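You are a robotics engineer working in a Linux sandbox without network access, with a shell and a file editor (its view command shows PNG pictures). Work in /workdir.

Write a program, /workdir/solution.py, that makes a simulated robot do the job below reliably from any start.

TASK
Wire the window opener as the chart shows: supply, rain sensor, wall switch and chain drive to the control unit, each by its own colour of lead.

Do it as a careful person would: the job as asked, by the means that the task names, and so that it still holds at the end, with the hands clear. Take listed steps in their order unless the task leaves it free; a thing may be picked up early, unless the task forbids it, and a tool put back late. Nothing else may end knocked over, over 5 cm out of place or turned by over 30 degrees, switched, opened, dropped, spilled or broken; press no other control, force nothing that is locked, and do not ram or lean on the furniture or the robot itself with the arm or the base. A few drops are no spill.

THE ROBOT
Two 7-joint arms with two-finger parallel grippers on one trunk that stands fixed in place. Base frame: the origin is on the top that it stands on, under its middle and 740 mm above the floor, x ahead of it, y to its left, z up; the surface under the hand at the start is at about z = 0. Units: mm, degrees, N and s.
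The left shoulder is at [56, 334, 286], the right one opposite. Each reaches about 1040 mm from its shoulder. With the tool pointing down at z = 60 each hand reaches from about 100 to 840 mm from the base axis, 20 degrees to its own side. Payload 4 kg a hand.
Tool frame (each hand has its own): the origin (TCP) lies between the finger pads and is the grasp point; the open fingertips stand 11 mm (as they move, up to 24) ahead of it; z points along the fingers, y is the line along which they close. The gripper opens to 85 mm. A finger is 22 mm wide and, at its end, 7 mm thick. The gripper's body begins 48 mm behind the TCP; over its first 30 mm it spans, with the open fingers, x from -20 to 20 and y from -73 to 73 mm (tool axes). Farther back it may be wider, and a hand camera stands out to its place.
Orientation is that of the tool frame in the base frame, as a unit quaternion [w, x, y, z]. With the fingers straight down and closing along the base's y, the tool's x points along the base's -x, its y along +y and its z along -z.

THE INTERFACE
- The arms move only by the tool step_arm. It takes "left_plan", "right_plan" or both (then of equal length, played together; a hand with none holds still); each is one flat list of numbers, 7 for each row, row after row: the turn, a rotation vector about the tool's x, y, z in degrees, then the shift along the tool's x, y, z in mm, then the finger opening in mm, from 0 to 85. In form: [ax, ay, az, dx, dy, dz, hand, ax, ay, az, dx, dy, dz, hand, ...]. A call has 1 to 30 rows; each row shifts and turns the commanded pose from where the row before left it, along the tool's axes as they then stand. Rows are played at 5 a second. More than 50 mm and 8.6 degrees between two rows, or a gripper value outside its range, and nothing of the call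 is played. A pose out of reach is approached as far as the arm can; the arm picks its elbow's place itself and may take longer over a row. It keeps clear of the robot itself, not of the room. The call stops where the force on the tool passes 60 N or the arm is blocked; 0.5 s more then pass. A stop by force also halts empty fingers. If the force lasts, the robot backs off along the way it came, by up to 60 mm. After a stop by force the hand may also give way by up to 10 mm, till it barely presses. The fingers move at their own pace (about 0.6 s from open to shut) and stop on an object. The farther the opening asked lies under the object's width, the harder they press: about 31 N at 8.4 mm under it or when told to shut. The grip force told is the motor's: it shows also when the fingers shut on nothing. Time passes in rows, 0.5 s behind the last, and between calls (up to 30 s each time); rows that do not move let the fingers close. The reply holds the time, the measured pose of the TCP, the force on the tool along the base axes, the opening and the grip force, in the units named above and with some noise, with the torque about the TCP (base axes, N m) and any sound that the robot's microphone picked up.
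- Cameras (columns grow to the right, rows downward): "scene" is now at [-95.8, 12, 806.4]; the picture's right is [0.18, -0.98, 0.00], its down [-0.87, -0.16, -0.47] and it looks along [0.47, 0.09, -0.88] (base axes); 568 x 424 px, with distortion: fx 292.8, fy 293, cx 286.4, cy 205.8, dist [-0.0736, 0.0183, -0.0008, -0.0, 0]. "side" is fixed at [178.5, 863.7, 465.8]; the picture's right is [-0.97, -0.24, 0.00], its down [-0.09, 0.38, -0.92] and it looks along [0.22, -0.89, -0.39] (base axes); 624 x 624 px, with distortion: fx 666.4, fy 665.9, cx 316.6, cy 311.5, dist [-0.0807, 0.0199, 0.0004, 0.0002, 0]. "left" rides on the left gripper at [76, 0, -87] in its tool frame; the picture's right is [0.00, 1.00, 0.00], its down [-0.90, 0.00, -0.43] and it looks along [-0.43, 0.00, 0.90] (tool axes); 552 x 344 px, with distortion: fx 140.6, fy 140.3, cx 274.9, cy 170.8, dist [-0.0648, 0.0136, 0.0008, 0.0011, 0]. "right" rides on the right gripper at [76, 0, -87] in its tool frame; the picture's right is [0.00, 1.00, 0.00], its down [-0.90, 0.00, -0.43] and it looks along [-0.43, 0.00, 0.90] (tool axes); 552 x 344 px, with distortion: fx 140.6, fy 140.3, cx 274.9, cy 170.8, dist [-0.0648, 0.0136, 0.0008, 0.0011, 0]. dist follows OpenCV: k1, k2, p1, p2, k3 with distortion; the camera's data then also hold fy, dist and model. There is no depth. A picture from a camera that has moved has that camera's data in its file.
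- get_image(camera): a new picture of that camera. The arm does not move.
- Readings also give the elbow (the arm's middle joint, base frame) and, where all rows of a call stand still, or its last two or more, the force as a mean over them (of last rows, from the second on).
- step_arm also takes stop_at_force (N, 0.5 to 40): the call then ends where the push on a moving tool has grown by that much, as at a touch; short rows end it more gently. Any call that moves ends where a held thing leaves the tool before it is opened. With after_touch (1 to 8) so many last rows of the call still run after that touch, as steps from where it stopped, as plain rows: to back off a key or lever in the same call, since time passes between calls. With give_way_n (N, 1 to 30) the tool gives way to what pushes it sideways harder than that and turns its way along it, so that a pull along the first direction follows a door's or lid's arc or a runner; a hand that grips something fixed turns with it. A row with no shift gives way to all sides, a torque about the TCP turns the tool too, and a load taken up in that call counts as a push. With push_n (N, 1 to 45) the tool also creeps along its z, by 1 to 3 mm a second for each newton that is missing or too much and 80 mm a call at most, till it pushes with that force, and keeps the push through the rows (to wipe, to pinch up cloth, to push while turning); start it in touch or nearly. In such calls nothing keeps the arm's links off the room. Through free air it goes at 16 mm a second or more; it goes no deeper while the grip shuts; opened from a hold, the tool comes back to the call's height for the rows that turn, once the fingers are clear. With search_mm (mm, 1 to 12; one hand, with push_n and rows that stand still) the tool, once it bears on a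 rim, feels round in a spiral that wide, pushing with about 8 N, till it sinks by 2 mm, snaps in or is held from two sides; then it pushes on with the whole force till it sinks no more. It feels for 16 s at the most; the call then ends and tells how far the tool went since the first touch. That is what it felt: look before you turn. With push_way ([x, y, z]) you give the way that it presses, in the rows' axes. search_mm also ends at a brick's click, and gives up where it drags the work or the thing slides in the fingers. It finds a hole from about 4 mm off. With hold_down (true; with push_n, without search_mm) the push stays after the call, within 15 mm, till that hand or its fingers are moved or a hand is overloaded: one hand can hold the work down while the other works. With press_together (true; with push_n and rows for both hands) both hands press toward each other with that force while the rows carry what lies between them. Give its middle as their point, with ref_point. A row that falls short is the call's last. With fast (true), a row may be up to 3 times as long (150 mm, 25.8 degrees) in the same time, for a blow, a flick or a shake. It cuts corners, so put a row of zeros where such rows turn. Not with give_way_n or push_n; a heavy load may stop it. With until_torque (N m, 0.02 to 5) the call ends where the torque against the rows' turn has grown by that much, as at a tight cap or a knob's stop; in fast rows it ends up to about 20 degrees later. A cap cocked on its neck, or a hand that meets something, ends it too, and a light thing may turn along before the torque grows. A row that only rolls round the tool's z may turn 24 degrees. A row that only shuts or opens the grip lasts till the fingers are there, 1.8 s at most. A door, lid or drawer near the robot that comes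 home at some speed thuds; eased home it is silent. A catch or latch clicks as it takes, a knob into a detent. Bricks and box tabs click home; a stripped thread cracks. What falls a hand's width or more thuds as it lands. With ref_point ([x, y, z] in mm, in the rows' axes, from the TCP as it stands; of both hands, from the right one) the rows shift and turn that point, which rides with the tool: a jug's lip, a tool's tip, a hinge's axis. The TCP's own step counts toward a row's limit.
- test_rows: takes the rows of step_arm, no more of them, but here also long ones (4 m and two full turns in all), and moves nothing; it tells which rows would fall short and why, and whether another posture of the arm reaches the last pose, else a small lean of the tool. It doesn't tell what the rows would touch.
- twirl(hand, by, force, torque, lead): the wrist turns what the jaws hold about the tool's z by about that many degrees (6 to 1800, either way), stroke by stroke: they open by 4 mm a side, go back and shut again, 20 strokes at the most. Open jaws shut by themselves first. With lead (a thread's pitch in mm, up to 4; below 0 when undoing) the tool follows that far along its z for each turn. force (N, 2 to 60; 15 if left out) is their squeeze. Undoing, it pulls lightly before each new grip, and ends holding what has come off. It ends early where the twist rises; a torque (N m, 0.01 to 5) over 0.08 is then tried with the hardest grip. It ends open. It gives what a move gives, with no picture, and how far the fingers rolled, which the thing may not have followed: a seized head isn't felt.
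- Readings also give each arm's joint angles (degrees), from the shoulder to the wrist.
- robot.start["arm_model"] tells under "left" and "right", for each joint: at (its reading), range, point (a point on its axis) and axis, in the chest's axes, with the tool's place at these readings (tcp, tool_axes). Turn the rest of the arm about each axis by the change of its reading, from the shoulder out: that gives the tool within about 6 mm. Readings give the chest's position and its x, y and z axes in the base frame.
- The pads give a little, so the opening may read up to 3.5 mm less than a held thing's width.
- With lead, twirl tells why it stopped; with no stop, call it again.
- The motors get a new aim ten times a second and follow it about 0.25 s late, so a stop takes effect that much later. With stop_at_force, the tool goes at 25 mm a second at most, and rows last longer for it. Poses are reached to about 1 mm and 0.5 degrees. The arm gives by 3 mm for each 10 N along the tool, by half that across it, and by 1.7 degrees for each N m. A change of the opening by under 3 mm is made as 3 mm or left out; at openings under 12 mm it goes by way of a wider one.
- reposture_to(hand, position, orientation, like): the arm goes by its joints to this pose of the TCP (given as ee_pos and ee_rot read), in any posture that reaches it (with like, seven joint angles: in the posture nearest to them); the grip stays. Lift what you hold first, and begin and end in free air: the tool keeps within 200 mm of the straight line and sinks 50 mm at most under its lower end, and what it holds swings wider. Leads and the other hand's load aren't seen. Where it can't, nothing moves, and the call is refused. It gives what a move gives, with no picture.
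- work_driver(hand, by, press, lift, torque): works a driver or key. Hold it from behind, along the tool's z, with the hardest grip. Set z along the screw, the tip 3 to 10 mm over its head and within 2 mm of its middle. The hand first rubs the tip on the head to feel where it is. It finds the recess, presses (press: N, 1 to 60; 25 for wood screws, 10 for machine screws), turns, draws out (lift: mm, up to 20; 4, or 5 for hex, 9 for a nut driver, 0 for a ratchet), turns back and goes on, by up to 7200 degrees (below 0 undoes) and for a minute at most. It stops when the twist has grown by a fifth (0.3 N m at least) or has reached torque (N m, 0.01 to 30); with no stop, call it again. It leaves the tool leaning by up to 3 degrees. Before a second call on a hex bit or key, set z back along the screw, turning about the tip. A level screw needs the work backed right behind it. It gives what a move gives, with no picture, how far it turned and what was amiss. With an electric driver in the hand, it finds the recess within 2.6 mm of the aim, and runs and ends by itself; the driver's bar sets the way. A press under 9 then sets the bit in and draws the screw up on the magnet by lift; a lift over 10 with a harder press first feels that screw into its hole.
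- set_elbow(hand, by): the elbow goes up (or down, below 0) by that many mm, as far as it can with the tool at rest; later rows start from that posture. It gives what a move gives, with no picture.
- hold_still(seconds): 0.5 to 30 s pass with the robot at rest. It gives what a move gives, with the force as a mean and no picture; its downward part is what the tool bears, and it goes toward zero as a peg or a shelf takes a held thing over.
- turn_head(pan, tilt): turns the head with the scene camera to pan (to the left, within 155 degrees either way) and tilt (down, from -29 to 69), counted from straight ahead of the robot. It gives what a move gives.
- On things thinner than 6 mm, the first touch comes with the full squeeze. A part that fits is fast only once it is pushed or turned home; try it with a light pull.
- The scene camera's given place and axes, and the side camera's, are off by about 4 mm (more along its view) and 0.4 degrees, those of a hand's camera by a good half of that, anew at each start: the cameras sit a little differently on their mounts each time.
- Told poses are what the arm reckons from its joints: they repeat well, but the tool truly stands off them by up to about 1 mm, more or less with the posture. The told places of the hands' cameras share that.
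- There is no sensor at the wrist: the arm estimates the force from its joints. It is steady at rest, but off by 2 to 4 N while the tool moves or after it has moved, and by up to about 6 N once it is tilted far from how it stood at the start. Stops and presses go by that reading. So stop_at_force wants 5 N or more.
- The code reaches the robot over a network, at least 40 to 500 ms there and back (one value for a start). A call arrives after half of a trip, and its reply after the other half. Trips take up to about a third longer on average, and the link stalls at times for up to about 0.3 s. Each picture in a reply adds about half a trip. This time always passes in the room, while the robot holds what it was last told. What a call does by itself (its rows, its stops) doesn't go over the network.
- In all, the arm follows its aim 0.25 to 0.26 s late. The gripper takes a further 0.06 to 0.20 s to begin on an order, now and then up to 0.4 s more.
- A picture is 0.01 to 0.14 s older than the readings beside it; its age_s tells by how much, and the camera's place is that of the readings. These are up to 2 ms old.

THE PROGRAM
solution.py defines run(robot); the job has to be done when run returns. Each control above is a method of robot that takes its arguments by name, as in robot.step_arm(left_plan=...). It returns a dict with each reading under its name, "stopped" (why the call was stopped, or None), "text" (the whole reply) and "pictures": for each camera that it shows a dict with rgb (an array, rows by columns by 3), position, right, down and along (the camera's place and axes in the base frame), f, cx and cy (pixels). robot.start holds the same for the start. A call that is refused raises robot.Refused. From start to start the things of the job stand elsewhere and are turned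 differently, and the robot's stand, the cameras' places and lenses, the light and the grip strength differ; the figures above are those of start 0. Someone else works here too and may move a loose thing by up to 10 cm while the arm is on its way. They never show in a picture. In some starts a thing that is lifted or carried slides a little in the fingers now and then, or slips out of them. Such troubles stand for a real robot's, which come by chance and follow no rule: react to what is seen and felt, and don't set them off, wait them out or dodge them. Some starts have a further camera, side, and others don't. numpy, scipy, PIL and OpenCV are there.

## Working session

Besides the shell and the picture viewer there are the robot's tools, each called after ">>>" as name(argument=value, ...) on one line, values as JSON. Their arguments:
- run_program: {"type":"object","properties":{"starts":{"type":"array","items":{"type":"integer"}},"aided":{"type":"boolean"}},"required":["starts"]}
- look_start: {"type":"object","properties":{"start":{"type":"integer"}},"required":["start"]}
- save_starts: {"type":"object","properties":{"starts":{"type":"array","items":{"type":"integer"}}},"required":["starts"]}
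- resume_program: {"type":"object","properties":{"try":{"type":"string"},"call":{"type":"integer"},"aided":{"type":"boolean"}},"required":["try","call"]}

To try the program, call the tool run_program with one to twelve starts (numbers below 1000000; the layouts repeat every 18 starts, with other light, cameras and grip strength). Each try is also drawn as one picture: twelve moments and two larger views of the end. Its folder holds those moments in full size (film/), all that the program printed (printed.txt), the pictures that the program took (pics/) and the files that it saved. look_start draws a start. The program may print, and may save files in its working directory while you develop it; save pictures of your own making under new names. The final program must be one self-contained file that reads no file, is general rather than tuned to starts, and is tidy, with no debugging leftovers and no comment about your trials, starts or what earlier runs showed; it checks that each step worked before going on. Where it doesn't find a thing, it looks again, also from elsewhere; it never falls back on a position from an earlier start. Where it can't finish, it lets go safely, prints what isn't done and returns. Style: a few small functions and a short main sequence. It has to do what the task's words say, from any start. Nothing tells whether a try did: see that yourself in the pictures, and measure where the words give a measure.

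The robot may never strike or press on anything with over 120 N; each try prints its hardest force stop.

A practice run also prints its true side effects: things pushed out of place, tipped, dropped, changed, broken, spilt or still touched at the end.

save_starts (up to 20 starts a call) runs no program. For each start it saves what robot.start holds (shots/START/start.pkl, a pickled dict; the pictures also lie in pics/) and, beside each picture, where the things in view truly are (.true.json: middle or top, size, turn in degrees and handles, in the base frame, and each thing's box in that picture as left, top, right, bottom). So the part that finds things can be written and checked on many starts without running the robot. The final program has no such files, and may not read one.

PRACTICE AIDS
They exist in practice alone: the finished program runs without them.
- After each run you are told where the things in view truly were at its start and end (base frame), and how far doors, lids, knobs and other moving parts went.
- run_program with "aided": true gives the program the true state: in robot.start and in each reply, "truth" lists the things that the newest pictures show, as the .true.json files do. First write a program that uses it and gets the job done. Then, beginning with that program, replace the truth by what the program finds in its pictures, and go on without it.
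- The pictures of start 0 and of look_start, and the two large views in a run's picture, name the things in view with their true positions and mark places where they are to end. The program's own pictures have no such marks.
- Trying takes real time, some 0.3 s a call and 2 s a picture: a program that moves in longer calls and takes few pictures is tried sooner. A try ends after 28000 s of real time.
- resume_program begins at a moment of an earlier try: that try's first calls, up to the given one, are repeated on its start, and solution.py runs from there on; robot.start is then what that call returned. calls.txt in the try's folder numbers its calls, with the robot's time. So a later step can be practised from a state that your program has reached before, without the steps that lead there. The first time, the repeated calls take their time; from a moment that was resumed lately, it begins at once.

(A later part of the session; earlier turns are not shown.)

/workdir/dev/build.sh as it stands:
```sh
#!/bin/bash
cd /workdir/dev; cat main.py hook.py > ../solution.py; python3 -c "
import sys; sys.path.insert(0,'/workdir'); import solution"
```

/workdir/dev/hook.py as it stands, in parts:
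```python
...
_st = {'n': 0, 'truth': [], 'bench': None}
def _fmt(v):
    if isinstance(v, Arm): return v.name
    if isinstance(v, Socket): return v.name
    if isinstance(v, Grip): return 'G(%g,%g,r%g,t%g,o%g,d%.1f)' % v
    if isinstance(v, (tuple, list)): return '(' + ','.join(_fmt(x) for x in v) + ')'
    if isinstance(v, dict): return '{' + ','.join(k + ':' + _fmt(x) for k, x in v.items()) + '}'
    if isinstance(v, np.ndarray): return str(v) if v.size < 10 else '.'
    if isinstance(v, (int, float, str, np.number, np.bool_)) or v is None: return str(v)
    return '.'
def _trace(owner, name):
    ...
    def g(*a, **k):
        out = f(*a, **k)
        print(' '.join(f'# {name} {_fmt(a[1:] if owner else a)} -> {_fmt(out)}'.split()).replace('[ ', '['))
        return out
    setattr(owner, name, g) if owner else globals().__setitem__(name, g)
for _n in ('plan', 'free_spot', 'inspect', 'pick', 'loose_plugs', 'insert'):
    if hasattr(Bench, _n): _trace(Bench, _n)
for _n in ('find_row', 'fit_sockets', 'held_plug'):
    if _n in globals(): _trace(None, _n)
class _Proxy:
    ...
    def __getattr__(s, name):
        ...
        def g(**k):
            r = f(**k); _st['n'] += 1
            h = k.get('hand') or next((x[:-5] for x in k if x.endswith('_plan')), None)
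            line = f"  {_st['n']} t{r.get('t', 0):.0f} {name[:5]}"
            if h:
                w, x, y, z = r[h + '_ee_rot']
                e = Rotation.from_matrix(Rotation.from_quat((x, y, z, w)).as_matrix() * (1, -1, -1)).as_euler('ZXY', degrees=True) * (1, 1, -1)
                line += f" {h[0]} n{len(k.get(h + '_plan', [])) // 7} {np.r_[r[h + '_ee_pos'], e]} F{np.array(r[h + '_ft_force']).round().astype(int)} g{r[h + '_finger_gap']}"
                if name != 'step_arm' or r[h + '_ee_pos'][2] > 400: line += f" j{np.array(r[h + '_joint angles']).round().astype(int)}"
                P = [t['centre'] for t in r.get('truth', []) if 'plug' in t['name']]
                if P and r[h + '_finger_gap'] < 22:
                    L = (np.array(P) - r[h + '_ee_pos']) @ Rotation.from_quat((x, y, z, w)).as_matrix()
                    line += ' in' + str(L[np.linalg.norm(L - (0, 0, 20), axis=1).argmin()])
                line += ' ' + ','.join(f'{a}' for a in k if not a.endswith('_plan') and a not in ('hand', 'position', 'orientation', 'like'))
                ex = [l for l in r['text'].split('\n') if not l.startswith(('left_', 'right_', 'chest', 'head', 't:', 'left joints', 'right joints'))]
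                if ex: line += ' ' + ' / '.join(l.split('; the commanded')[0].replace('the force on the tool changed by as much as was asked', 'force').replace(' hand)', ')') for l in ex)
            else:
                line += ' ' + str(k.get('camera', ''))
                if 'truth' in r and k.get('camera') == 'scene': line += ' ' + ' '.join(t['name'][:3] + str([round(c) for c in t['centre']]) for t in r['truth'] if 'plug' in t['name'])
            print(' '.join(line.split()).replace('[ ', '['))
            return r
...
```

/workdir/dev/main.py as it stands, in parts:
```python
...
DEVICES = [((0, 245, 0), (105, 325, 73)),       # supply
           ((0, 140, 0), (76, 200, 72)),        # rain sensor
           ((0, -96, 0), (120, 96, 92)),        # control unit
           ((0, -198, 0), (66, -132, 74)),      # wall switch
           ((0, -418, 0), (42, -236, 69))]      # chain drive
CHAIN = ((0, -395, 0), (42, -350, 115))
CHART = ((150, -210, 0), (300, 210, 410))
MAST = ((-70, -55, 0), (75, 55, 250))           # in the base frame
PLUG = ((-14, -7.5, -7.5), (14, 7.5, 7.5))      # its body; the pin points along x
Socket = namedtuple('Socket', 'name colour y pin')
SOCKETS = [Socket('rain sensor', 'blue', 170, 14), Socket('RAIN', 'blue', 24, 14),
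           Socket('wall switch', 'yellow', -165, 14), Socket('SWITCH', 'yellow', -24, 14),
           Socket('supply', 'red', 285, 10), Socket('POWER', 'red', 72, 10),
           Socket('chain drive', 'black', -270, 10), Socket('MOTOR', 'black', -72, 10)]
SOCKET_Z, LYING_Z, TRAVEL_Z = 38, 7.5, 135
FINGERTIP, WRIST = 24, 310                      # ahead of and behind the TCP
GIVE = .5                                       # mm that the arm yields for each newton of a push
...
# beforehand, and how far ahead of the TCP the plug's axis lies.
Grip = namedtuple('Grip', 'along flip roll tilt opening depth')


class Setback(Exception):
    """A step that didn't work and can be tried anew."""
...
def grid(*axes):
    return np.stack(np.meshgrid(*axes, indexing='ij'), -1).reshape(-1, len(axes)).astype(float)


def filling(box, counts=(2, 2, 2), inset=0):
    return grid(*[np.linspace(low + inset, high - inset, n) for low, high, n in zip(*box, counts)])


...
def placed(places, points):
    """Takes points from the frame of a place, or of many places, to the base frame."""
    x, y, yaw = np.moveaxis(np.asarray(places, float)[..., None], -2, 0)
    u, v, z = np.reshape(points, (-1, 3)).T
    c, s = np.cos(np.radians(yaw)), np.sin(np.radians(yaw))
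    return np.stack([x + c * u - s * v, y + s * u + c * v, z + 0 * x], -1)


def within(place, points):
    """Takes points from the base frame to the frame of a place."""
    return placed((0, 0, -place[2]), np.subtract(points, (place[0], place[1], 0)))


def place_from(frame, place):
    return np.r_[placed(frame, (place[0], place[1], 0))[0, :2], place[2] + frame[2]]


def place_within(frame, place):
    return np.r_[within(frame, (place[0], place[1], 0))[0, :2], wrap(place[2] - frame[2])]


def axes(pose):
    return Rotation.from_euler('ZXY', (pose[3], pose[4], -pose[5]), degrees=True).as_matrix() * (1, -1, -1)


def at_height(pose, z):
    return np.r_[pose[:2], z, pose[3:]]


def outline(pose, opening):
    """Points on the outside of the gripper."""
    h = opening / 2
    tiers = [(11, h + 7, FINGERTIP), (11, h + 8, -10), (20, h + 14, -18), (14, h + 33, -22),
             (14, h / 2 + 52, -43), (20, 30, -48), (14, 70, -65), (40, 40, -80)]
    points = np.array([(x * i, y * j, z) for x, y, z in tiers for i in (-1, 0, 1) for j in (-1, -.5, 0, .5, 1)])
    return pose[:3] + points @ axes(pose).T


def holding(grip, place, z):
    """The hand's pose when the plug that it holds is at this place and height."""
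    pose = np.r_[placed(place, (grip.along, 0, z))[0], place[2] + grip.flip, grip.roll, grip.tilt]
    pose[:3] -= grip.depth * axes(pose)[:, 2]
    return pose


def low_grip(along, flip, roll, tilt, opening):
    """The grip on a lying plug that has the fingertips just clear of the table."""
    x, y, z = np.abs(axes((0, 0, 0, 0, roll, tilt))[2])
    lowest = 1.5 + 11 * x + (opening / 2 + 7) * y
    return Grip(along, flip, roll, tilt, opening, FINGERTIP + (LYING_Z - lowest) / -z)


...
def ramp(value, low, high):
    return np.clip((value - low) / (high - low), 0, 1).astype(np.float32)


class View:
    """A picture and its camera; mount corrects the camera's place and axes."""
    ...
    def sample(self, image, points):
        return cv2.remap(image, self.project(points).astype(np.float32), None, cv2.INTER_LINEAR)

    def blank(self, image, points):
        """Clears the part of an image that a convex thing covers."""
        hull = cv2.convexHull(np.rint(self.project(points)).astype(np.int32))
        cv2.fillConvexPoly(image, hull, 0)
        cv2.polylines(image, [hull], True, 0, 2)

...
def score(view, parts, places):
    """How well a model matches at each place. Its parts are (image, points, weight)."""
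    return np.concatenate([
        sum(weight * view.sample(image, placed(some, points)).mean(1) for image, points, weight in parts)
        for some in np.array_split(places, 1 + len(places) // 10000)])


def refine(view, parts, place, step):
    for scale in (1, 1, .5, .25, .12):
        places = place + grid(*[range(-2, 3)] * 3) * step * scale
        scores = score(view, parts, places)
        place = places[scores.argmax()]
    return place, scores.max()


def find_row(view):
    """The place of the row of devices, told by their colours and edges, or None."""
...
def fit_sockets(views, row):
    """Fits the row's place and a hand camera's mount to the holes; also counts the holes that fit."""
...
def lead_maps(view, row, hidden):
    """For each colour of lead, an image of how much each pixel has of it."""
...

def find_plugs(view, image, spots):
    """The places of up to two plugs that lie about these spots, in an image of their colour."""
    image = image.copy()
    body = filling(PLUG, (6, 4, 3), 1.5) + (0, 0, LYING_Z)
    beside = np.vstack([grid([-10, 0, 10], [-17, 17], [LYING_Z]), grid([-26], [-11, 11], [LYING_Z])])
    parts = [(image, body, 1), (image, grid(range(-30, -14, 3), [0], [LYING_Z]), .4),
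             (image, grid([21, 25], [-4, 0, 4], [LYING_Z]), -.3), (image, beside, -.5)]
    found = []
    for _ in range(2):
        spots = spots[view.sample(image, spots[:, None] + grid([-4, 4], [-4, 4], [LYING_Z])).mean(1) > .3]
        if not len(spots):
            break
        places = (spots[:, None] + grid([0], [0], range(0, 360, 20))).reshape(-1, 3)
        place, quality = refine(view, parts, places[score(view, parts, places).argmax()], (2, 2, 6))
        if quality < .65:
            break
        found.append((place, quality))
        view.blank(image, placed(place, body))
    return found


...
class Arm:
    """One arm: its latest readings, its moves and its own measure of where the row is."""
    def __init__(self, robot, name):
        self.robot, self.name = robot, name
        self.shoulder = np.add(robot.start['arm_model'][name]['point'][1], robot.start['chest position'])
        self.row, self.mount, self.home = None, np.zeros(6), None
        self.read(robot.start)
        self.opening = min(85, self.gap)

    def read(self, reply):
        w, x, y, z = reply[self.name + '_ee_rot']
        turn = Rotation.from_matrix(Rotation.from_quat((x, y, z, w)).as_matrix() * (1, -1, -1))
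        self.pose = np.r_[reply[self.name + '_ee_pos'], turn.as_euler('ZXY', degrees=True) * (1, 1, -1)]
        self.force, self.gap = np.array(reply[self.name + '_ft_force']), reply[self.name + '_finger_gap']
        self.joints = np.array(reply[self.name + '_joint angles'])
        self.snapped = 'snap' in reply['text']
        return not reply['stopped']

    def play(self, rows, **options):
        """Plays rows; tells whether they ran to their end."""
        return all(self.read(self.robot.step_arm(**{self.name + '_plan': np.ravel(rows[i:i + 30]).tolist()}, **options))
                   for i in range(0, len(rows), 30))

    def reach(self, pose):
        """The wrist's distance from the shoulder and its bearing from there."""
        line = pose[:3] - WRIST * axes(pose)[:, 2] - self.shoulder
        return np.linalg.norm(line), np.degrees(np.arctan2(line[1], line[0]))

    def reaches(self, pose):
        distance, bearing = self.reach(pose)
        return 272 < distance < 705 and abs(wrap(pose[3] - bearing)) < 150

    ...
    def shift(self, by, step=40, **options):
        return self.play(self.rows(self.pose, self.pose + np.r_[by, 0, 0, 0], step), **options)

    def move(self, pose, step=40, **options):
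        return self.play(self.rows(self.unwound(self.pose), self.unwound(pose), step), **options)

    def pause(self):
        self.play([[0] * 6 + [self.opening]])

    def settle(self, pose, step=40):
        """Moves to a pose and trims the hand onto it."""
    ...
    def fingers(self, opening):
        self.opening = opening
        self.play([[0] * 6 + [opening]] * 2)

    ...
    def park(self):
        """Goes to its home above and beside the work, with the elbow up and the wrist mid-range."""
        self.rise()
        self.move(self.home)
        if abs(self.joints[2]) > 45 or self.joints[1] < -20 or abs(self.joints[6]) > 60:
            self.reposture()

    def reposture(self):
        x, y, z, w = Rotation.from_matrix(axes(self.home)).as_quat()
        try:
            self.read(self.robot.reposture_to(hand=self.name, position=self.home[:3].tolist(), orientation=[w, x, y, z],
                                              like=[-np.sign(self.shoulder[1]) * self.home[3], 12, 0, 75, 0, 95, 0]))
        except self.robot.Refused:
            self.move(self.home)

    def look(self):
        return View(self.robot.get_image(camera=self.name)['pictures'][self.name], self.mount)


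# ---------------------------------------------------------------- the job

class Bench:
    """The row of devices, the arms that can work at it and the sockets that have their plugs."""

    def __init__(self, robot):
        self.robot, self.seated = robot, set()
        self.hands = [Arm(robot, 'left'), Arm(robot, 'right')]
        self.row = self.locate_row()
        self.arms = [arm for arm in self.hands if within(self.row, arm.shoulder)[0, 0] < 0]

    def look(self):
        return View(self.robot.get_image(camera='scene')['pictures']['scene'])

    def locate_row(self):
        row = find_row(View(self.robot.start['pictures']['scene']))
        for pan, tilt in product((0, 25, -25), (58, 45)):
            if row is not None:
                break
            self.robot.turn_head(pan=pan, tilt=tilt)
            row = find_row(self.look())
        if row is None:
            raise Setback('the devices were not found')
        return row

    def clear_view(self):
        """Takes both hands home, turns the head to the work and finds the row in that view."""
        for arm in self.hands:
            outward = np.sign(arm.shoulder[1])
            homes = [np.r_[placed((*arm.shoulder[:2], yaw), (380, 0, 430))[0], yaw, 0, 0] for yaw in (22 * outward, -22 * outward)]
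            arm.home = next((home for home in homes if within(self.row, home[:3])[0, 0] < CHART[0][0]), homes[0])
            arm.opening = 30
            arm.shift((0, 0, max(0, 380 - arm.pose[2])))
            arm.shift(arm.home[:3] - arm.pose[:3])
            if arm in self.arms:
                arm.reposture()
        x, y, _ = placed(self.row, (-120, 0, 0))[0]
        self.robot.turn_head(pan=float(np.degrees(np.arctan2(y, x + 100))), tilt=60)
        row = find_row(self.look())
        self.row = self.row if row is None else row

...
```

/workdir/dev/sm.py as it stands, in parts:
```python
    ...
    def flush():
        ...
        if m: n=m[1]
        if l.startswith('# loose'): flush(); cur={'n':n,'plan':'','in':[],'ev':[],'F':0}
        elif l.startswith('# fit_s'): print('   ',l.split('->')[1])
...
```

```bash
cd /workdir/dev; cp main.py main_v1.py; python3 - <<'E'
s=open('main.py').read()
head=s[:s.index('# ---------------------------------------------------------------- the job')]
def rep(a,b):
    global head
    assert head.count(a)==1,a
    head=head.replace(a,b)
rep("""SOCKETS = [Socket('rain sensor', 'blue', 170, 14), Socket('RAIN', 'blue', 24, 14),
           Socket('wall switch', 'yellow', -165, 14), Socket('SWITCH', 'yellow', -24, 14),
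           Socket('supply', 'red', 285, 10), Socket('POWER', 'red', 72, 10),
""","""SOCKETS = [Socket('supply', 'red', 285, 10), Socket('POWER', 'red', 72, 10),
           Socket('rain sensor', 'blue', 170, 14), Socket('RAIN', 'blue', 24, 14),
           Socket('wall switch', 'yellow', -165, 14), Socket('SWITCH', 'yellow', -24, 14),
""")
rep("""Grip = namedtuple('Grip', 'along flip roll tilt opening depth')
""","""Grip = namedtuple('Grip', 'along flip roll tilt opening depth')
Plug = namedtuple('Plug', 'place match')
""")
rep("""    lowest = 1.5 + 11 * x + (opening / 2 + 7) * y
    return Grip(along, flip, roll, tilt, opening, FINGERTIP + (LYING_Z - lowest) / -z)
""",'''    tips = 1 + 11 * x + (opening / 2 + 7) * y
    return Grip(along, flip, roll, tilt, opening, FINGERTIP + (tips - LYING_Z) / z)


def ranked_grips():
    """Grips with their costs; those far back hold the lead by its cable."""
    grips = [low_grip(*choice) for choice in product(
        (-4, -8, 0, 8, 16, -16, -26, -38, -50), (0, 180), (0, 8, -8, 16, -16, 20, -20, 24, -24, 28, -28),
        (12, 22, 32, 0, -12, -22, -32), (24, 21))]
    return [(abs(g.along + 4) / 4 + g.flip / 60 + abs(g.roll) / 2.5 + abs(g.tilt - (-12 if g.flip else 12)) / 6
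             + (24 - g.opening) / 2 + max(g.depth - 24, 0), g)
            for g in grips if g.depth + abs(g.roll) / 8 < (30 if g.along > -20 else 25)]


def apart(place, points):
    return np.linalg.norm(np.reshape(points, (-1, 2)) - place[:2], axis=1)


def route(socket):
    """Where the cable hangs from a socket once its lead is wired, in the row's frame."""
    middle = np.mean([s.y for s in SOCKETS if s.colour == socket.colour])
    t = np.linspace(0, 1, 30)
    return np.c_[230 * (t ** 2.4 - 1), middle + (socket.y - middle) * t]
''')
rep('''def find_plugs(view, image, spots):
    """The places of up to two plugs that lie about these spots, in an image of their colour."""
    image = image.copy()
''','''def find_plugs(view, image, row, middle=(-190, 0), span=(190, 440)):
    """Up to two plugs that lie in a part of the row's frame, from an image of their colour."""
    image = image.copy()
    spots = grid(*[np.arange(m - s, m + s, 4) for m, s in zip(middle, span)], [0])
    spots = placed(row, spots[spots[:, 0] < 0])
''')
rep('''        place, quality = refine(view, parts, places[score(view, parts, places).argmax()], (2, 2, 6))
        if quality < .65:
            break
        found.append((place, quality))
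        view.blank(image, placed(place, body))
    return found
''','''        place, match = refine(view, parts, places[score(view, parts, places).argmax()], (2, 2, 6))
        if match < .65:
            break
        found.append(Plug(place_within(row, place), match))
        view.blank(image, placed(place, body))
    return found


def filled_sockets(view, row, sockets):
    """Those of the sockets that have a plug's tail of their colour before them."""
    maps = lead_maps(view, row, [])
    places = np.array([place_from(row, (0, y, 0)) for y in range(-8, 9, 2)])
    return {s for s in sockets
            if score(view, [(maps[s.colour], grid(range(-50, -24, 4), [s.y], [SOCKET_Z]), 1)], places).max() > .25}
''')
rep("""        self.row, self.mount, self.home = None, np.zeros(6), None
""","""        self.row, self.mount, self.home, self.snapped = None, np.zeros(6), None, False
""")
rep("""        self.snapped = 'snap' in reply['text']
""","""        self.snapped |= 'snap' in reply['text']
""")
rep("""    def look(self):
        return View(self.robot.get_image(camera=self.name)['pictures'][self.name], self.mount)
""","""    def look_from(self, pose):
        self.move(pose)
        self.pause()
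        return View(self.robot.get_image(camera=self.name)['pictures'][self.name], self.mount)
""")
job='''# ---------------------------------------------------------------- the job

class Bench:
    """The row of devices, the arms that can work at it and the sockets that have their plugs."""

    def __init__(self, robot):
        self.robot, self.row, self.view = robot, None, None
        self.hands = self.arms = [Arm(robot, 'left'), Arm(robot, 'right')]
        self.grips, self.seated, self.snags, self.moved = ranked_grips(), set(), [], Counter()

    def look(self):
        self.view = View(self.robot.get_image(camera='scene')['pictures']['scene'])
        return self.view

    def locate_row(self):
        self.row = find_row(View(self.robot.start['pictures']['scene']))
        for pan, tilt in product((0, 25, -25), (58, 45)):
            if self.row is None:
                self.robot.turn_head(pan=pan, tilt=tilt)
                self.row = find_row(self.look())
        if self.row is None:
            raise Setback('the devices were not found')
        self.arms = [arm for arm in self.hands if within(self.row, arm.shoulder)[0, 0] < 0]

    def clear_view(self):
        """Takes both hands home, turns the head to the work and finds the row in that view."""
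        for arm in self.hands:
            outward = np.sign(arm.shoulder[1])
            homes = [np.r_[placed((*arm.shoulder[:2], yaw), (380, 0, 430))[0], yaw, 0, 0] for yaw in (22 * outward, -22 * outward)]
            arm.home = next((home for home in homes if within(self.row, home[:3])[0, 0] < CHART[0][0]), homes[0])
            arm.opening = 30
            arm.shift((0, 0, max(0, 380 - arm.pose[2])))
            arm.shift(arm.home[:3] - arm.pose[:3])
            if arm in self.arms:
                arm.reposture()
        x, y, _ = placed(self.row, (-120, 0, 0))[0]
        self.robot.turn_head(pan=float(np.degrees(np.arctan2(y, x + 100))), tilt=60)
        row = find_row(self.look())
        self.row = self.row if row is None else row

    def survey(self, arm):
        """Measures the row with a hand's camera, from opposite sides so that its mount's error shows."""
        views = []
        for x, z in ((-105, 70), (-125, 55)):
            for turn, y in product((80, -80), (140, 0, -140)):
                pose = np.r_[placed(self.row, (x, np.sign(turn) * y - 20, z))[0], self.row[2] + turn, 0, 15]
                if arm.reaches(pose):
                    if arm.pose[2] > TRAVEL_Z:
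                        arm.move(at_height(pose, TRAVEL_Z))
                    views.append(arm.look_from(pose))
            row, mount, holes = fit_sockets(views, self.row) if views else (None, None, 0)
            if holes >= 10:
                arm.row, arm.mount = row, mount
                break
        arm.park()
        return arm.row is not None

    def boxes(self):
        plugs = [((-42, s.y - 7.5, SOCKET_Z - 7.5), (0, s.y + 7.5, SOCKET_Z + 7.5)) for s in self.seated]
        return DEVICES + [CHAIN] + plugs

    def maps(self, view, row):
        hidden = [placed(row, filling(box, inset=-3)) for box in self.boxes()] + [filling(MAST)]
        return lead_maps(view, row, hidden + [outline(arm.pose, arm.opening) for arm in self.hands])

    def fits(self, arm, pose, opening):
        """Whether the arm reaches a pose and can come down to it with room round the gripper."""
        if not arm.reaches(pose):
            return False
        points = outline(pose, opening)
        for boxes, local in ((self.boxes() + [CHART], within(arm.row, points)), ([MAST], points)):
            low, high = np.moveaxis(boxes, 1, 0)[:, :, None]
            if np.all((local < high + 2) & (local > (low - 2) * (1, 1, 0) - (0, 0, 99)), -1).any():
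                return False
        return True

    def on_table(self, arm, grip, place):
        return holding(grip, place_from(arm.row, place), LYING_Z)

    def at_socket(self, arm, grip, socket, short=0):
        """The hand's pose with the held plug's body so far short of the socket's face."""
        return holding(grip, place_from(arm.row, (PLUG[0][0] - short, socket.y, 0)), SOCKET_Z)

    def socket_grip(self, arm, grip, socket):
        """The grip, rolled about the pin so that it can push the plug home, or None."""
        if -8 <= grip.along <= 0 and abs(grip.roll) <= 8:
            for rolled in (grip._replace(roll=roll) for roll in (0, 12, -12, 24, -24)):
                if (self.fits(arm, self.at_socket(arm, rolled, socket), 26)
                        and arm.reaches(self.at_socket(arm, rolled, socket, 40))):
                    return rolled

    def plan(self, arms, place, socket, clutter=lambda along, opening: 0):
        """The arm and the grip for a lying plug, if possible one that goes straight on to the socket."""
        stretch = {arm: .004 * arm.reach(self.at_socket(arm, PLAIN_GRIP, socket))[0] for arm in arms}
        hindrance = {(along, opening): clutter(along, opening) + 8 * sum(apart(placed(place, (along, 0, 0))[0], self.snags) < 9)
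                     for along, opening in {(grip.along, grip.opening) for _, grip in self.grips}}
        options = [(cost + stretch[arm] + hindrance[grip.along, grip.opening], arm, grip)
                   for arm, (cost, grip) in product(arms, self.grips)]
        fallback = None
        for cost, arm, grip in sorted(options, key=lambda option: option[0]):
            if fallback and cost > fallback[0] + 7:
                break
            if self.fits(arm, self.on_table(arm, grip, place), grip.opening):
                if self.socket_grip(arm, grip, socket):
                    return arm, grip
                fallback = fallback or (cost, arm, grip)
        if not fallback:
            self.snags.append(place[:2])
            raise Setback('no hand can get at the plug')
        return fallback[1:]

    def free_spot(self, arm, grip, near, socket):
        """The pose that lays the held plug down close by, where it stays easy to take to its socket."""
        things = sum(self.maps(self.view, self.row).values())
        around = grid(range(-24, 25, 4), range(-28, 29, 4), [4])
        cables = [point for s in SOCKETS[:SOCKETS.index(socket)] for point in route(s)] or [(0, 1000)]

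        def cost(spot):
            crowding = self.view.sample(things, placed(place_from(self.row, spot), around)[None]).mean()
            return (np.linalg.norm((spot - near) * (1, 1, .7)) + .2 * abs(spot[1] - socket.y)
                    + 1500 * crowding + 5 * max(0, 60 - apart(spot, cables).min()))

        spots = [np.array([x, y, near[2] * turn]) for x, y, turn in product(
            (-100, -130, -160, -200, -250), near[1] + np.arange(-240, 241, 20), (1, .6, .3, 0))]
        for spot, roll in product(sorted(spots, key=cost), (0, grip.roll)):
            pose = self.on_table(arm, grip._replace(roll=roll), spot)
            if self.fits(arm, pose, 40) and any(self.fits(other, self.on_table(other, PLAIN_GRIP, spot), 50)
                                                and self.socket_grip(other, PLAIN_GRIP, socket) for other in self.arms):
                return pose
        return self.on_table(arm, grip, (min(near[0], -110), near[1], near[2]))

    def scan(self, colour):
        """Looks for plugs with the hands' cameras."""
        plugs = []
        for arm in self.arms:
            for x, y in product((-90, -270), (-280, 0, 280)):
                pose = np.r_[placed(arm.row, (x - 60, y, 170))[0], arm.row[2], 0, 12]
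                if arm.reaches(pose):
                    view = arm.look_from(pose)
                    plugs += find_plugs(view, self.maps(view, arm.row)[colour], arm.row, (x, y), (110, 160))
            arm.park()
        return plugs

    def inspect(self, arm, grip, place, colour):
        """Looks at a plug from above; returns its place and a measure of what lies where the fingers go."""
        for _ in range(3):
            over = holding(grip._replace(along=0, roll=0), place_from(arm.row, place), LYING_Z)
            view = arm.look_from(np.r_[placed(over[[0, 1, 3]], (-30, 0, TRAVEL_Z))[0], over[3:]])
            maps = self.maps(view, arm.row)
            plugs = find_plugs(view, maps[colour], arm.row, place, (130, 130))
            if not plugs:
                break
            expected, place = place, min((plug.place for plug in plugs), key=lambda found: apart(found, place[:2]))
            if apart(place, expected[:2]) < 25:
                things, frame = sum(maps.values()), place_from(arm.row, place)
                view.blank(things, placed(frame, filling(PLUG, inset=-2) + (0, 0, LYING_Z)))

                def clutter(along, opening):
                    sides = opening / 2 + np.arange(0, 10, 1.5)
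                    seen = view.sample(things, placed(frame, grid(np.arange(-13, 13.5, 2) + along, np.r_[sides, -sides], [6]))[None])
                    return 14 * ramp(np.percentile(seen, 97), .2, .5) + 20 * seen.mean()

                return place, clutter
        self.snags.append(place[:2])
        raise Setback('the plug is not where it was seen')

    def pick(self, arm, grip, place):
        """Takes a lying plug and lifts it; returns the grip as it turned out."""
        pose = self.on_table(arm, grip, place)
        self.snags.append(placed(place, (grip.along, 0, 0))[0, :2])
        arm.opening = grip.opening
        arm.settle(at_height(pose, TRAVEL_Z - 15))
        arm.settle(at_height(pose, pose[2] + 40), 15)
        if not arm.move(pose, 2, stop_at_force=8):
            arm.shift((0, 0, 1.5))
        if arm.pose[2] - pose[2] > 6:
            raise Setback('the fingers came down on something')
        arm.fingers(0)
        grip = grip._replace(depth=(LYING_Z - arm.pose[2]) / axes(arm.pose)[2, 2])
        if arm.gap < 1.5 or not arm.shift((0, 0, 55), 8, stop_at_force=12) or arm.gap < 1.5:
            raise Setback('the plug did not come up with the hand')
        self.snags.pop()
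        return grip

    def lay(self, arm, pose):
        if arm.move(at_height(pose, pose[2] + 40), 12, stop_at_force=12):
            arm.move(pose, 3, stop_at_force=8)
        else:
            arm.move(at_height(arm.pose, pose[2]), 3, stop_at_force=8)

    def push(self, arm, by, step=1, **options):
        return arm.shift(placed((0, 0, arm.row[2]), (by, 0, 0))[0], step, **options)

    def insert(self, arm, grip, socket):
        """Carries the held plug to its socket and pushes it in till it snaps home."""
        ready, home = self.at_socket(arm, grip, socket, socket.pin + 5), self.at_socket(arm, grip, socket)
        before = self.at_socket(arm, grip, socket, socket.pin + 25)
        if not (arm.move(at_height(before, before[2] + 25), 12, stop_at_force=15) and arm.move(before, 10) and 13 < arm.gap < 17):
            raise Setback('the plug slipped or its lead caught')
        arm.settle(ready, 10)
        ahead, rest, arm.snapped = placed((0, 0, arm.row[2]), (1, 0, 0))[0], arm.force, False

        def short():
            return (home - arm.pose)[:3] @ ahead

        def load():
            return (rest - arm.force) @ ahead

        self.push(arm, socket.pin + 10, stop_at_force=12)
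        if not arm.snapped and short() > socket.pin / 2 + 3:
            arm.play([[0] * 6 + [0]] * 5, push_n=14, search_mm=6, push_way=(ahead @ axes(arm.pose)).tolist())
        for _ in range(12):
            if arm.snapped or load() > 46 or short() > socket.pin - 1 or short() < -6:
                break
            self.push(arm, 4)
        self.push(arm, -GIVE * max(load(), 0), 3)
        if not arm.snapped:
            self.push(arm, -socket.pin - 20, 3)
            raise Setback('the plug did not snap in')
        self.seated.add(socket)

    def handle(self, place, socket, aside=False):
        """Takes a plug to its socket or, if that can't be done from where it lies, to a better spot."""
        arm, grip = self.plan(self.arms, place, socket)
        try:
            place, clutter = self.inspect(arm, grip, place, socket.colour)
            grip = self.pick(arm, self.plan([arm], place, socket, clutter)[1], place)
            rolled = self.socket_grip(arm, grip, socket)
            if aside or not rolled or not 13 < arm.gap < 17:
                return self.lay(arm, self.free_spot(arm, grip, place, socket))
            try:
                self.insert(arm, rolled, socket)
            except Setback:
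                if arm.gap > 1.5:
                    self.lay(arm, self.free_spot(arm, rolled, np.array([-110, socket.y, 0]), socket))
                raise
        finally:
            if arm.opening == 0:
                arm.fingers(24)
            arm.park()

    def advance(self, socket):
        """One step toward filling a socket: first other leads' plugs go out of its cable's way."""
        plugs = {colour: find_plugs(self.view, image, self.row) for colour, image in self.maps(self.view, self.row).items()}
        for later in SOCKETS[SOCKETS.index(socket):]:
            for place, match in plugs[later.colour] if later.colour != socket.colour else []:
                if (match > .85 and place[0] > -140 and apart(place, route(socket)).min() < 45
                        and self.moved[socket, later.colour] < 3):
                    self.moved[socket, later.colour] += 1
                    return self.handle(place, later, aside=True)

        def doubt(plug):
            return sum(apart(plug.place, self.snags) < 30) // 2

        own = plugs[socket.colour]
        if all(doubt(plug) for plug in own):
            own += self.scan(socket.colour)
        if not own:
            raise Setback('no loose plug was found')
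        self.handle(min(own, key=lambda plug: (doubt(plug), plug.match < .85, -plug.place[0])).place, socket)

    def open_sockets(self):
        self.seated = filled_sockets(self.look(), self.row, self.seated)
        return [socket for socket in SOCKETS if socket not in self.seated]


PLAIN_GRIP = low_grip(-4, 0, 0, 12, 24)


def wire(bench):
    tries = Counter()
    while todo := [socket for socket in bench.open_sockets() if tries[socket] < 10]:
        tries[todo[0]] += 1
        try:
            bench.advance(todo[0])
        except Setback as setback:
            print(f'{todo[0].name}: {setback}')


def run(robot):
    bench = Bench(robot)
    try:
        bench.locate_row()
        bench.clear_view()
        bench.arms = [arm for arm in bench.arms if bench.survey(arm)]
        wire(bench)
    except (Setback, robot.Refused) as trouble:
        print(f'stopped: {trouble}')
    for socket in SOCKETS:
        if socket not in bench.seated:
            print(f'not done: the {socket.colour} lead is not plugged into {socket.name}')
'''
open('main.py','w').write(head+job)
h=open('hook.py').read()
h=h.replace("def _fmt(v):","""_log = open('log.txt', 'w') if __name__ != 'solution' or 'RUN' not in globals() else None
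_print = print
def _say(s): _log.write(s + '\\n'); _log.flush()
def print(s): _say(s); _print(s)
def _fmt(v):""").replace("        print(' '.join(f'# {name}","        _say(' '.join(f'# {name}").replace("            print(' '.join(line.split())","            _say(' '.join(line.split())")
h=h.replace("_log = open('log.txt', 'w') if __name__ != 'solution' or 'RUN' not in globals() else None\n","").replace("def _say(s): _log.write(s + '\\n'); _log.flush()","def _say(s):\n    with open('log.txt', 'a') as f: f.write(s + '\\n')")
h=h.replace("('plan', 'free_spot', 'inspect', 'pick', 'loose_plugs', 'insert')","('plan', 'free_spot', 'inspect', 'pick', 'open_sockets', 'insert', 'scan')").replace("'held_plug')","'find_plugs')")
h=h.replace("    if isinstance(v, Grip)","    if isinstance(v, Plug): return '%s q%.2f' % v\n    if isinstance(v, Grip)")
open('hook.py','w').write(h)
m=open('sm.py').read().replace("'# loose'","'# open_s'")
open('sm.py','w').write(m)
E
cat > t9.py <<'E'
import sys,time; sys.path.insert(0,'/workdir/tmp'); sys.path.insert(0,'/workdir/dev')
from lib import *
import main as M
np.set_printoptions(precision=0,suppress=True,linewidth=200)
class R:
    class Refused(Exception): pass
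print(len(M.ranked_grips()))
for i in range(18):
    r=R(); r.start=load(i); b=M.Bench(r); b.locate_row(); b.view=M.View(r.start['pictures']['scene'])
    for a in b.arms: a.row=b.row
    T=[t for t in json.load(open(f'/workdir/shots/{i}/pics/000_scene.true.json'))['things'] if 'plug' in t['name']]
    P={c:M.find_plugs(b.view,im,b.row) for c,im in b.maps(b.view,b.row).items()}
    out=[]
    t0=time.time()
    for k in range(0,8,2):
        ps=sorted(P[M.SOCKETS[k].colour],key=lambda p:-p.place[0])
        for p,s in zip(ps,M.SOCKETS[k:k+2]):
            way=[e.name for e in M.SOCKETS[:k] if p.place[0]>-140 and M.apart(p.place,M.route(e)).min()<45]
            try:
                a,g=b.plan(b.arms,p.place,s); d=b.socket_grip(a,g,s)
                if way or not d:
                    sp=M.place_within(b.row,b.free_spot(a,g,p.place,s)[[0,1,3]])
                    out.append(f"{s.name[:6]}{p.place} {way} {a.name[0]}{g[:5]}d{g.depth:.0f} ->{sp}")
            except M.Setback as e: out.append(f"{s.name} {p.place} {e}")
    print(i,f'{time.time()-t0:.1f}s',' | '.join(' '.join(o.split()) for o in out))
E
python3 t9.py
```

```text
1140
0 0.6s rain s[-35. 166. -90.] [] l(-4, 0, 16, 0, 24)d23 ->[-132. 189. -54.] | wall s[-66. 17. 123.] ['RAIN'] r(-4, 0, -8, 12, 24)d22 ->[-125. -70. 123.]
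1 0.4s rain s[-41. -0. -85.] [] l(-4, 0, 16, 12, 24)d25 ->[-131. 9. -85.]
2 0.2s rain s[-56. 97. -95.] ['POWER'] l(-8, 0, 0, 12, 24)d20 ->[-99. 29. -95.] | RAIN[-103. 102. -95.] ['POWER'] l(-4, 0, 0, 12, 24)d20 ->[-99. 30. -95.]
3 0.1s 
4 0.2s rain s[ -84. 114. -127.] ['POWER'] l(-4, 0, 0, 12, 24)d20 ->[ -95. 41. -127.] | RAIN[-122. 142. -124.] ['POWER'] l(-4, 0, 0, 12, 24)d20 ->[-126. 49. -124.]
5 0.0s 
6 0.1s rain s[-99. 49. -85.] ['POWER'] l(-4, 0, 0, 12, 24)d20 ->[-101. 17. -85.]
7 0.5s rain s[ -85. 104. -114.] ['POWER'] l(-4, 0, 0, 12, 24)d20 ->[-167. 49. -34.] | RAIN[-129. 124. -115.] ['POWER'] l(-4, 0, 0, 12, 24)d20 ->[-197. 51. -115.] | chain [-85. 11. 66.] ['RAIN'] r(-4, 0, 0, 12, 24)d20 ->[-203. -16. 66.] | MOTOR[-129. 30. 66.] ['RAIN'] r(-4, 0, 0, 12, 24)d20 ->[-203. 2. 66.]
8 0.1s 
9 0.2s rain s[-39. 60. -79.] ['POWER'] l(-8, 0, 8, 32, 24)d26 ->[-104. 1. -79.]
10 0.3s rain s[-54. 77. -98.] ['POWER'] l(-4, 0, 8, 12, 24)d22 ->[-129. 46. -98.] | RAIN[-101. 85. -99.] ['POWER'] l(-4, 0, 0, 12, 24)d20 ->[-99. 33. -99.]
11 0.3s rain s[-66. 108. -55.] ['POWER'] l(-4, 0, 0, 12, 24)d20 ->[-105. 35. -55.] | RAIN[-106. 75. -58.] ['POWER'] l(-4, 0, 0, 12, 24)d20 ->[-137. 39. -35.]
12 0.0s 
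13 0.2s rain s[-106. 121. -69.] ['POWER'] l(-4, 0, 0, 12, 24)d20 ->[-103. 189. -69.]
14 0.5s wall s[ -30. -165. 83.] [] r(-4, 0, -16, 12, 21)d25 ->[-101. -114. 83.]
15 0.3s rain s[-50. 98. -69.] ['POWER'] l(-4, 0, 0, 12, 24)d20 ->[-103. 26. -69.] | RAIN[-95. 82. -69.] ['POWER'] l(-4, 0, 0, 12, 24)d20 ->[-103. 29. -69.]
16 0.3s rain s[ -66. 102. -120.] ['POWER'] l(-4, 0, 8, 12, 24)d22 ->[ -96. 29. -120.] | RAIN[-108. 126. -120.] ['POWER'] l(-4, 0, 0, 12, 24)d20 ->[ -96. 33. -120.]
17 0.0s 
```

```bash
cd /workdir/dev; cat > t10.py <<'E'
import sys,time; sys.path.insert(0,'/workdir/tmp'); sys.path.insert(0,'/workdir/dev')
from lib import *
import main as M
np.set_printoptions(precision=0,suppress=True,linewidth=200)
class R:
    class Refused(Exception): pass
r=R(); r.start=load(8); b=M.Bench(r); b.locate_row(); b.view=M.View(r.start['pictures']['scene'])
for a in b.arms: a.row=b.row
print(M.find_plugs(b.view,b.maps(b.view,b.row)['yellow'],b.row))
for v,s in ((-178,4),(0,4),(170,2)):
  for u in (-40,-34,-30,-28,-26,-24,-22,-20,-16):
    o=[]
    for yaw in (90,102,70,45,0):
        try:
            a,g=b.plan(b.arms,np.array([u,v,yaw*(1 if v<=0 else -1)],float),M.SOCKETS[s]); o.append(f'{a.name[0]}{g[:5]}d{g.depth:.0f}'.replace(' ','').ljust(26))
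        except M.Setback: o.append('-'.ljust(26))
        b.snags=[]
    print(v,u,*o)
E
python3 t10.py
```

```text
[Plug(place=array([ -30., -182.,   95.]), match=np.float32(1.1550843)), Plug(place=array([ -77., -189.,  101.]), match=np.float32(1.1333153))]
-178 -40 r(-4,0,-8,12,21)d22        r(-4,0,-16,12,24)d25       r(-4,0,-8,12,24)d22        r(-4,0,0,12,24)d20         r(-4,0,0,12,24)d20        
-178 -34 r(-4,0,-16,12,24)d25       r(-4,0,-20,0,24)d24        r(-8,0,-8,22,24)d24        r(-4,0,0,12,24)d20         r(-4,0,0,12,24)d20        
-178 -30 r(-4,0,-20,0,24)d24        r(0,0,-20,0,21)d23         r(-8,0,-8,22,24)d24        r(-4,0,0,12,24)d20         r(-4,0,0,12,24)d20        
-178 -28 r(-4,0,-20,12,21)d26       r(-4,0,-24,0,24)d25        r(-8,0,-8,22,24)d24        r(-4,0,0,12,24)d20         r(-4,0,0,12,24)d20        
-178 -26 r(-4,0,-24,0,24)d25        r(0,0,-24,0,21)d25         r(-8,0,-8,22,24)d24        r(-4,0,0,12,24)d20         r(-4,0,0,12,24)d20        
-178 -24 r(-4,0,-24,0,24)d25        r(8,0,-24,0,21)d25         r(-8,0,-8,22,24)d24        r(-8,0,0,12,24)d20         r(-4,0,0,12,24)d20        
-178 -22 r(-38,0,-8,0,21)d20        r(16,0,-24,0,21)d25        r(-8,0,-8,22,24)d24        r(-8,0,0,12,21)d20         r(-4,0,0,12,24)d20        
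-178 -20 r(-4,0,-28,0,21)d26        l(8,180,28,0,21)d26        r(-8,0,-8,22,24)d24        l(-4,0,0,32,24)d23         r(-4,0,0,12,24)d20        
-178 -16 r(-38,0,-16,0,24)d23       -                          l(-16,0,-16,22,24)d27      l(-8,0,0,32,21)d23         r(-4,0,0,12,24)d20        
0 -40 r(-4,0,-16,0,24)d23        r(-4,0,-20,0,24)d24        r(-8,0,-8,22,21)d24        r(-4,0,0,22,24)d21         r(-4,0,0,12,24)d20        
0 -34 r(-4,0,-20,0,24)d24        r(-4,0,-24,0,24)d25        r(-8,0,-16,12,24)d25       r(-8,0,0,22,24)d21         r(-4,0,0,12,24)d20        
0 -30 r(-4,0,-24,0,24)d25        r(-4,0,-24,0,21)d25        r(-4,0,-20,12,24)d26       r(-4,0,0,32,24)d23         r(-4,0,0,12,24)d20        
0 -28 r(-4,0,-24,0,24)d25        r(8,0,-24,0,24)d25         r(-8,0,-20,12,24)d26       r(-4,0,0,32,24)d23         r(-4,0,0,12,24)d20        
0 -26 r(-4,0,-28,0,21)d26        r(-4,0,-28,0,21)d26        r(-16,0,-20,12,24)d26      r(-4,0,0,32,24)d23         r(-4,0,0,12,24)d20        
0 -24 r(-4,0,-28,0,21)d26        r(-4,0,-28,0,21)d26        r(-4,0,-28,0,21)d26        r(-8,0,0,32,24)d23         r(-4,0,0,12,24)d20        
0 -22 r(-4,0,-28,0,21)d26        r(-4,0,-28,0,21)d26        r(-4,0,-28,0,21)d26        r(-8,0,0,32,24)d23         r(-4,0,0,12,24)d20        
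0 -20 r(-4,0,-28,0,21)d26        r(8,0,-28,0,21)d26         r(-8,0,-28,0,21)d26        r(-4,0,-8,32,24)d26        r(-4,0,0,12,24)d20        
0 -16 -                          -                          -                          r(-8,0,-8,32,24)d26        r(-4,0,0,12,24)d20        
170 -40 l(-4,0,8,12,21)d22         l(-4,0,16,12,24)d25        l(-4,0,8,12,24)d22         l(-4,0,0,12,24)d20         l(-4,0,0,12,24)d20        
170 -34 l(-4,0,16,12,24)d25        l(-4,0,20,0,24)d24         l(-8,0,8,22,24)d24         l(-8,0,0,12,24)d20         l(-4,0,0,12,24)d20        
170 -30 l(-38,0,0,12,24)d20        l(0,0,20,0,21)d23          l(-16,0,0,22,24)d21        l(-8,0,0,12,24)d20         l(-4,0,0,12,24)d20        
170 -28 l(-38,0,0,12,24)d20        l(-50,0,8,12,24)d22        l(-16,0,0,22,24)d21        l(-8,0,0,12,24)d20         l(-4,0,0,12,24)d20        
170 -26 l(-38,0,8,12,24)d22        l(-50,0,8,12,24)d22        l(-16,0,0,22,24)d21        l(-8,0,0,12,24)d20         l(-4,0,0,12,24)d20        
170 -24 l(-38,0,8,12,24)d22        l(16,0,20,-12,21)d26       l(-16,0,0,22,24)d21        l(-8,0,0,12,24)d20         l(-4,0,0,12,24)d20        
170 -22 l(-38,0,8,12,24)d22        r(-4,180,-28,0,21)d26      l(-26,0,0,12,24)d20        l(-4,0,0,22,24)d21         l(-4,0,0,12,24)d20        
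170 -20 l(-50,0,16,0,24)d23        r(8,180,-28,0,21)d26       l(-16,0,8,22,24)d24        l(-8,0,0,22,24)d21         l(-4,0,0,12,24)d20        
170 -16 l(-50,0,16,0,24)d23        -                          l(-26,0,8,12,24)d22        r(-8,0,0,32,21)d23         l(-4,0,0,12,24)d20        
```

```bash
cd /workdir/dev; python3 - <<'E'
s=open('main.py').read()
a="""    points = np.array([(x * i, y * j, z) for x, y, z in tiers for i in (-1, 0, 1) for j in (-1, -.5, 0, .5, 1)])
    return pose[:3] + points @ axes(pose).T
"""
b="""    corners = np.linspace(tiers[:-1], tiers[1:], 4).reshape(-1, 1, 3)
    return pose[:3] + (corners * grid([-1, 0, 1], np.linspace(-1, 1, 9), [1])).reshape(-1, 3) @ axes(pose).T
"""
assert a in s
open('main.py','w').write(s.replace(a,b))
E
python3 t9.py | cut -c1-200 | egrep '^(0|8|13|14|15) '; python3 t10.py | head -8; ./build.sh
```

```text
0 0.9s rain s[-35. 166. -90.] [] l(-4, 0, 16, 0, 21)d22 ->[-132. 189. -54.] | wall s[-66. 17. 123.] ['RAIN'] r(-4, 0, -8, 12, 24)d22 ->[-125. -70. 123.]
8 0.9s wall s[ -30. -182. 95.] [] r(0, 0, -20, 12, 21)d26 ->[-100. -147. 95.]
13 0.2s rain s[-106. 121. -69.] ['POWER'] l(-4, 0, 0, 12, 24)d20 ->[-103. 189. -69.]
14 1.5s rain s[-37. 166. -76.] [] l(-26, 0, 0, 22, 24)d21 ->[-108. 59. -76.] | wall s[ -30. -165. 83.] [] l(-4, 0, -20, 12, 24)d26 ->[-101. -115. 83.]
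15 0.3s rain s[-50. 98. -69.] ['POWER'] l(-4, 0, 0, 12, 24)d20 ->[-103. 26. -69.] | RAIN[-95. 82. -69.] ['POWER'] l(-4, 0, 0, 12, 24)d20 ->[-103. 29. -69.]
[Plug(place=array([ -30., -182.,   95.]), match=np.float32(1.1550843)), Plug(place=array([ -77., -189.,  101.]), match=np.float32(1.1333153))]
-178 -40 r(-4,0,-16,12,24)d25       r(-8,0,-16,12,24)d25       r(-4,0,-8,22,24)d24        r(-4,0,0,12,24)d20         r(-4,0,0,12,24)d20        
-178 -34 r(-4,0,-16,12,21)d25       r(-4,0,-20,0,24)d24        r(-8,0,-8,22,24)d24        r(-4,0,0,12,24)d20         r(-4,0,0,12,24)d20        
-178 -30 r(-4,0,-20,12,24)d26       r(-4,0,-24,0,24)d25        r(-8,0,-8,22,21)d24        r(-4,0,0,12,24)d20         r(-4,0,0,12,24)d20        
-178 -28 r(-4,0,-24,0,24)d25        r(-4,0,-24,0,24)d25        r(-16,0,-8,12,21)d22       r(-8,0,0,12,24)d20         r(-4,0,0,12,24)d20        
-178 -26 r(-4,0,-24,0,24)d25        r(0,0,-24,0,21)d25         r(-4,0,-20,12,24)d26       r(-8,0,0,12,24)d20         r(-4,0,0,12,24)d20        
-178 -24 r(-4,0,-24,0,24)d25        r(8,0,-24,0,21)d25         r(-8,0,-20,12,21)d26       r(-4,0,0,22,24)d21         r(-4,0,0,12,24)d20        
-178 -22 r(-4,0,-28,0,21)d26        r(16,0,-24,0,21)d25        l(-8,0,-16,22,24)d27       r(-8,0,0,22,24)d21         r(-4,0,0,12,24)d20        
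```

```bash
cd /workdir/dev; ./build.sh; grep -c "" ../solution.py; grep -n "log.txt" ../solution.py; ls /workdir/runs
```

```text
733
681:    with open('log.txt', 'a') as f: f.write(s + '\n')
003_start0
004_start0
005_start0
006_start0
007_start5
008_start12
009_start14
009_start3
009_start5
009_start8
```

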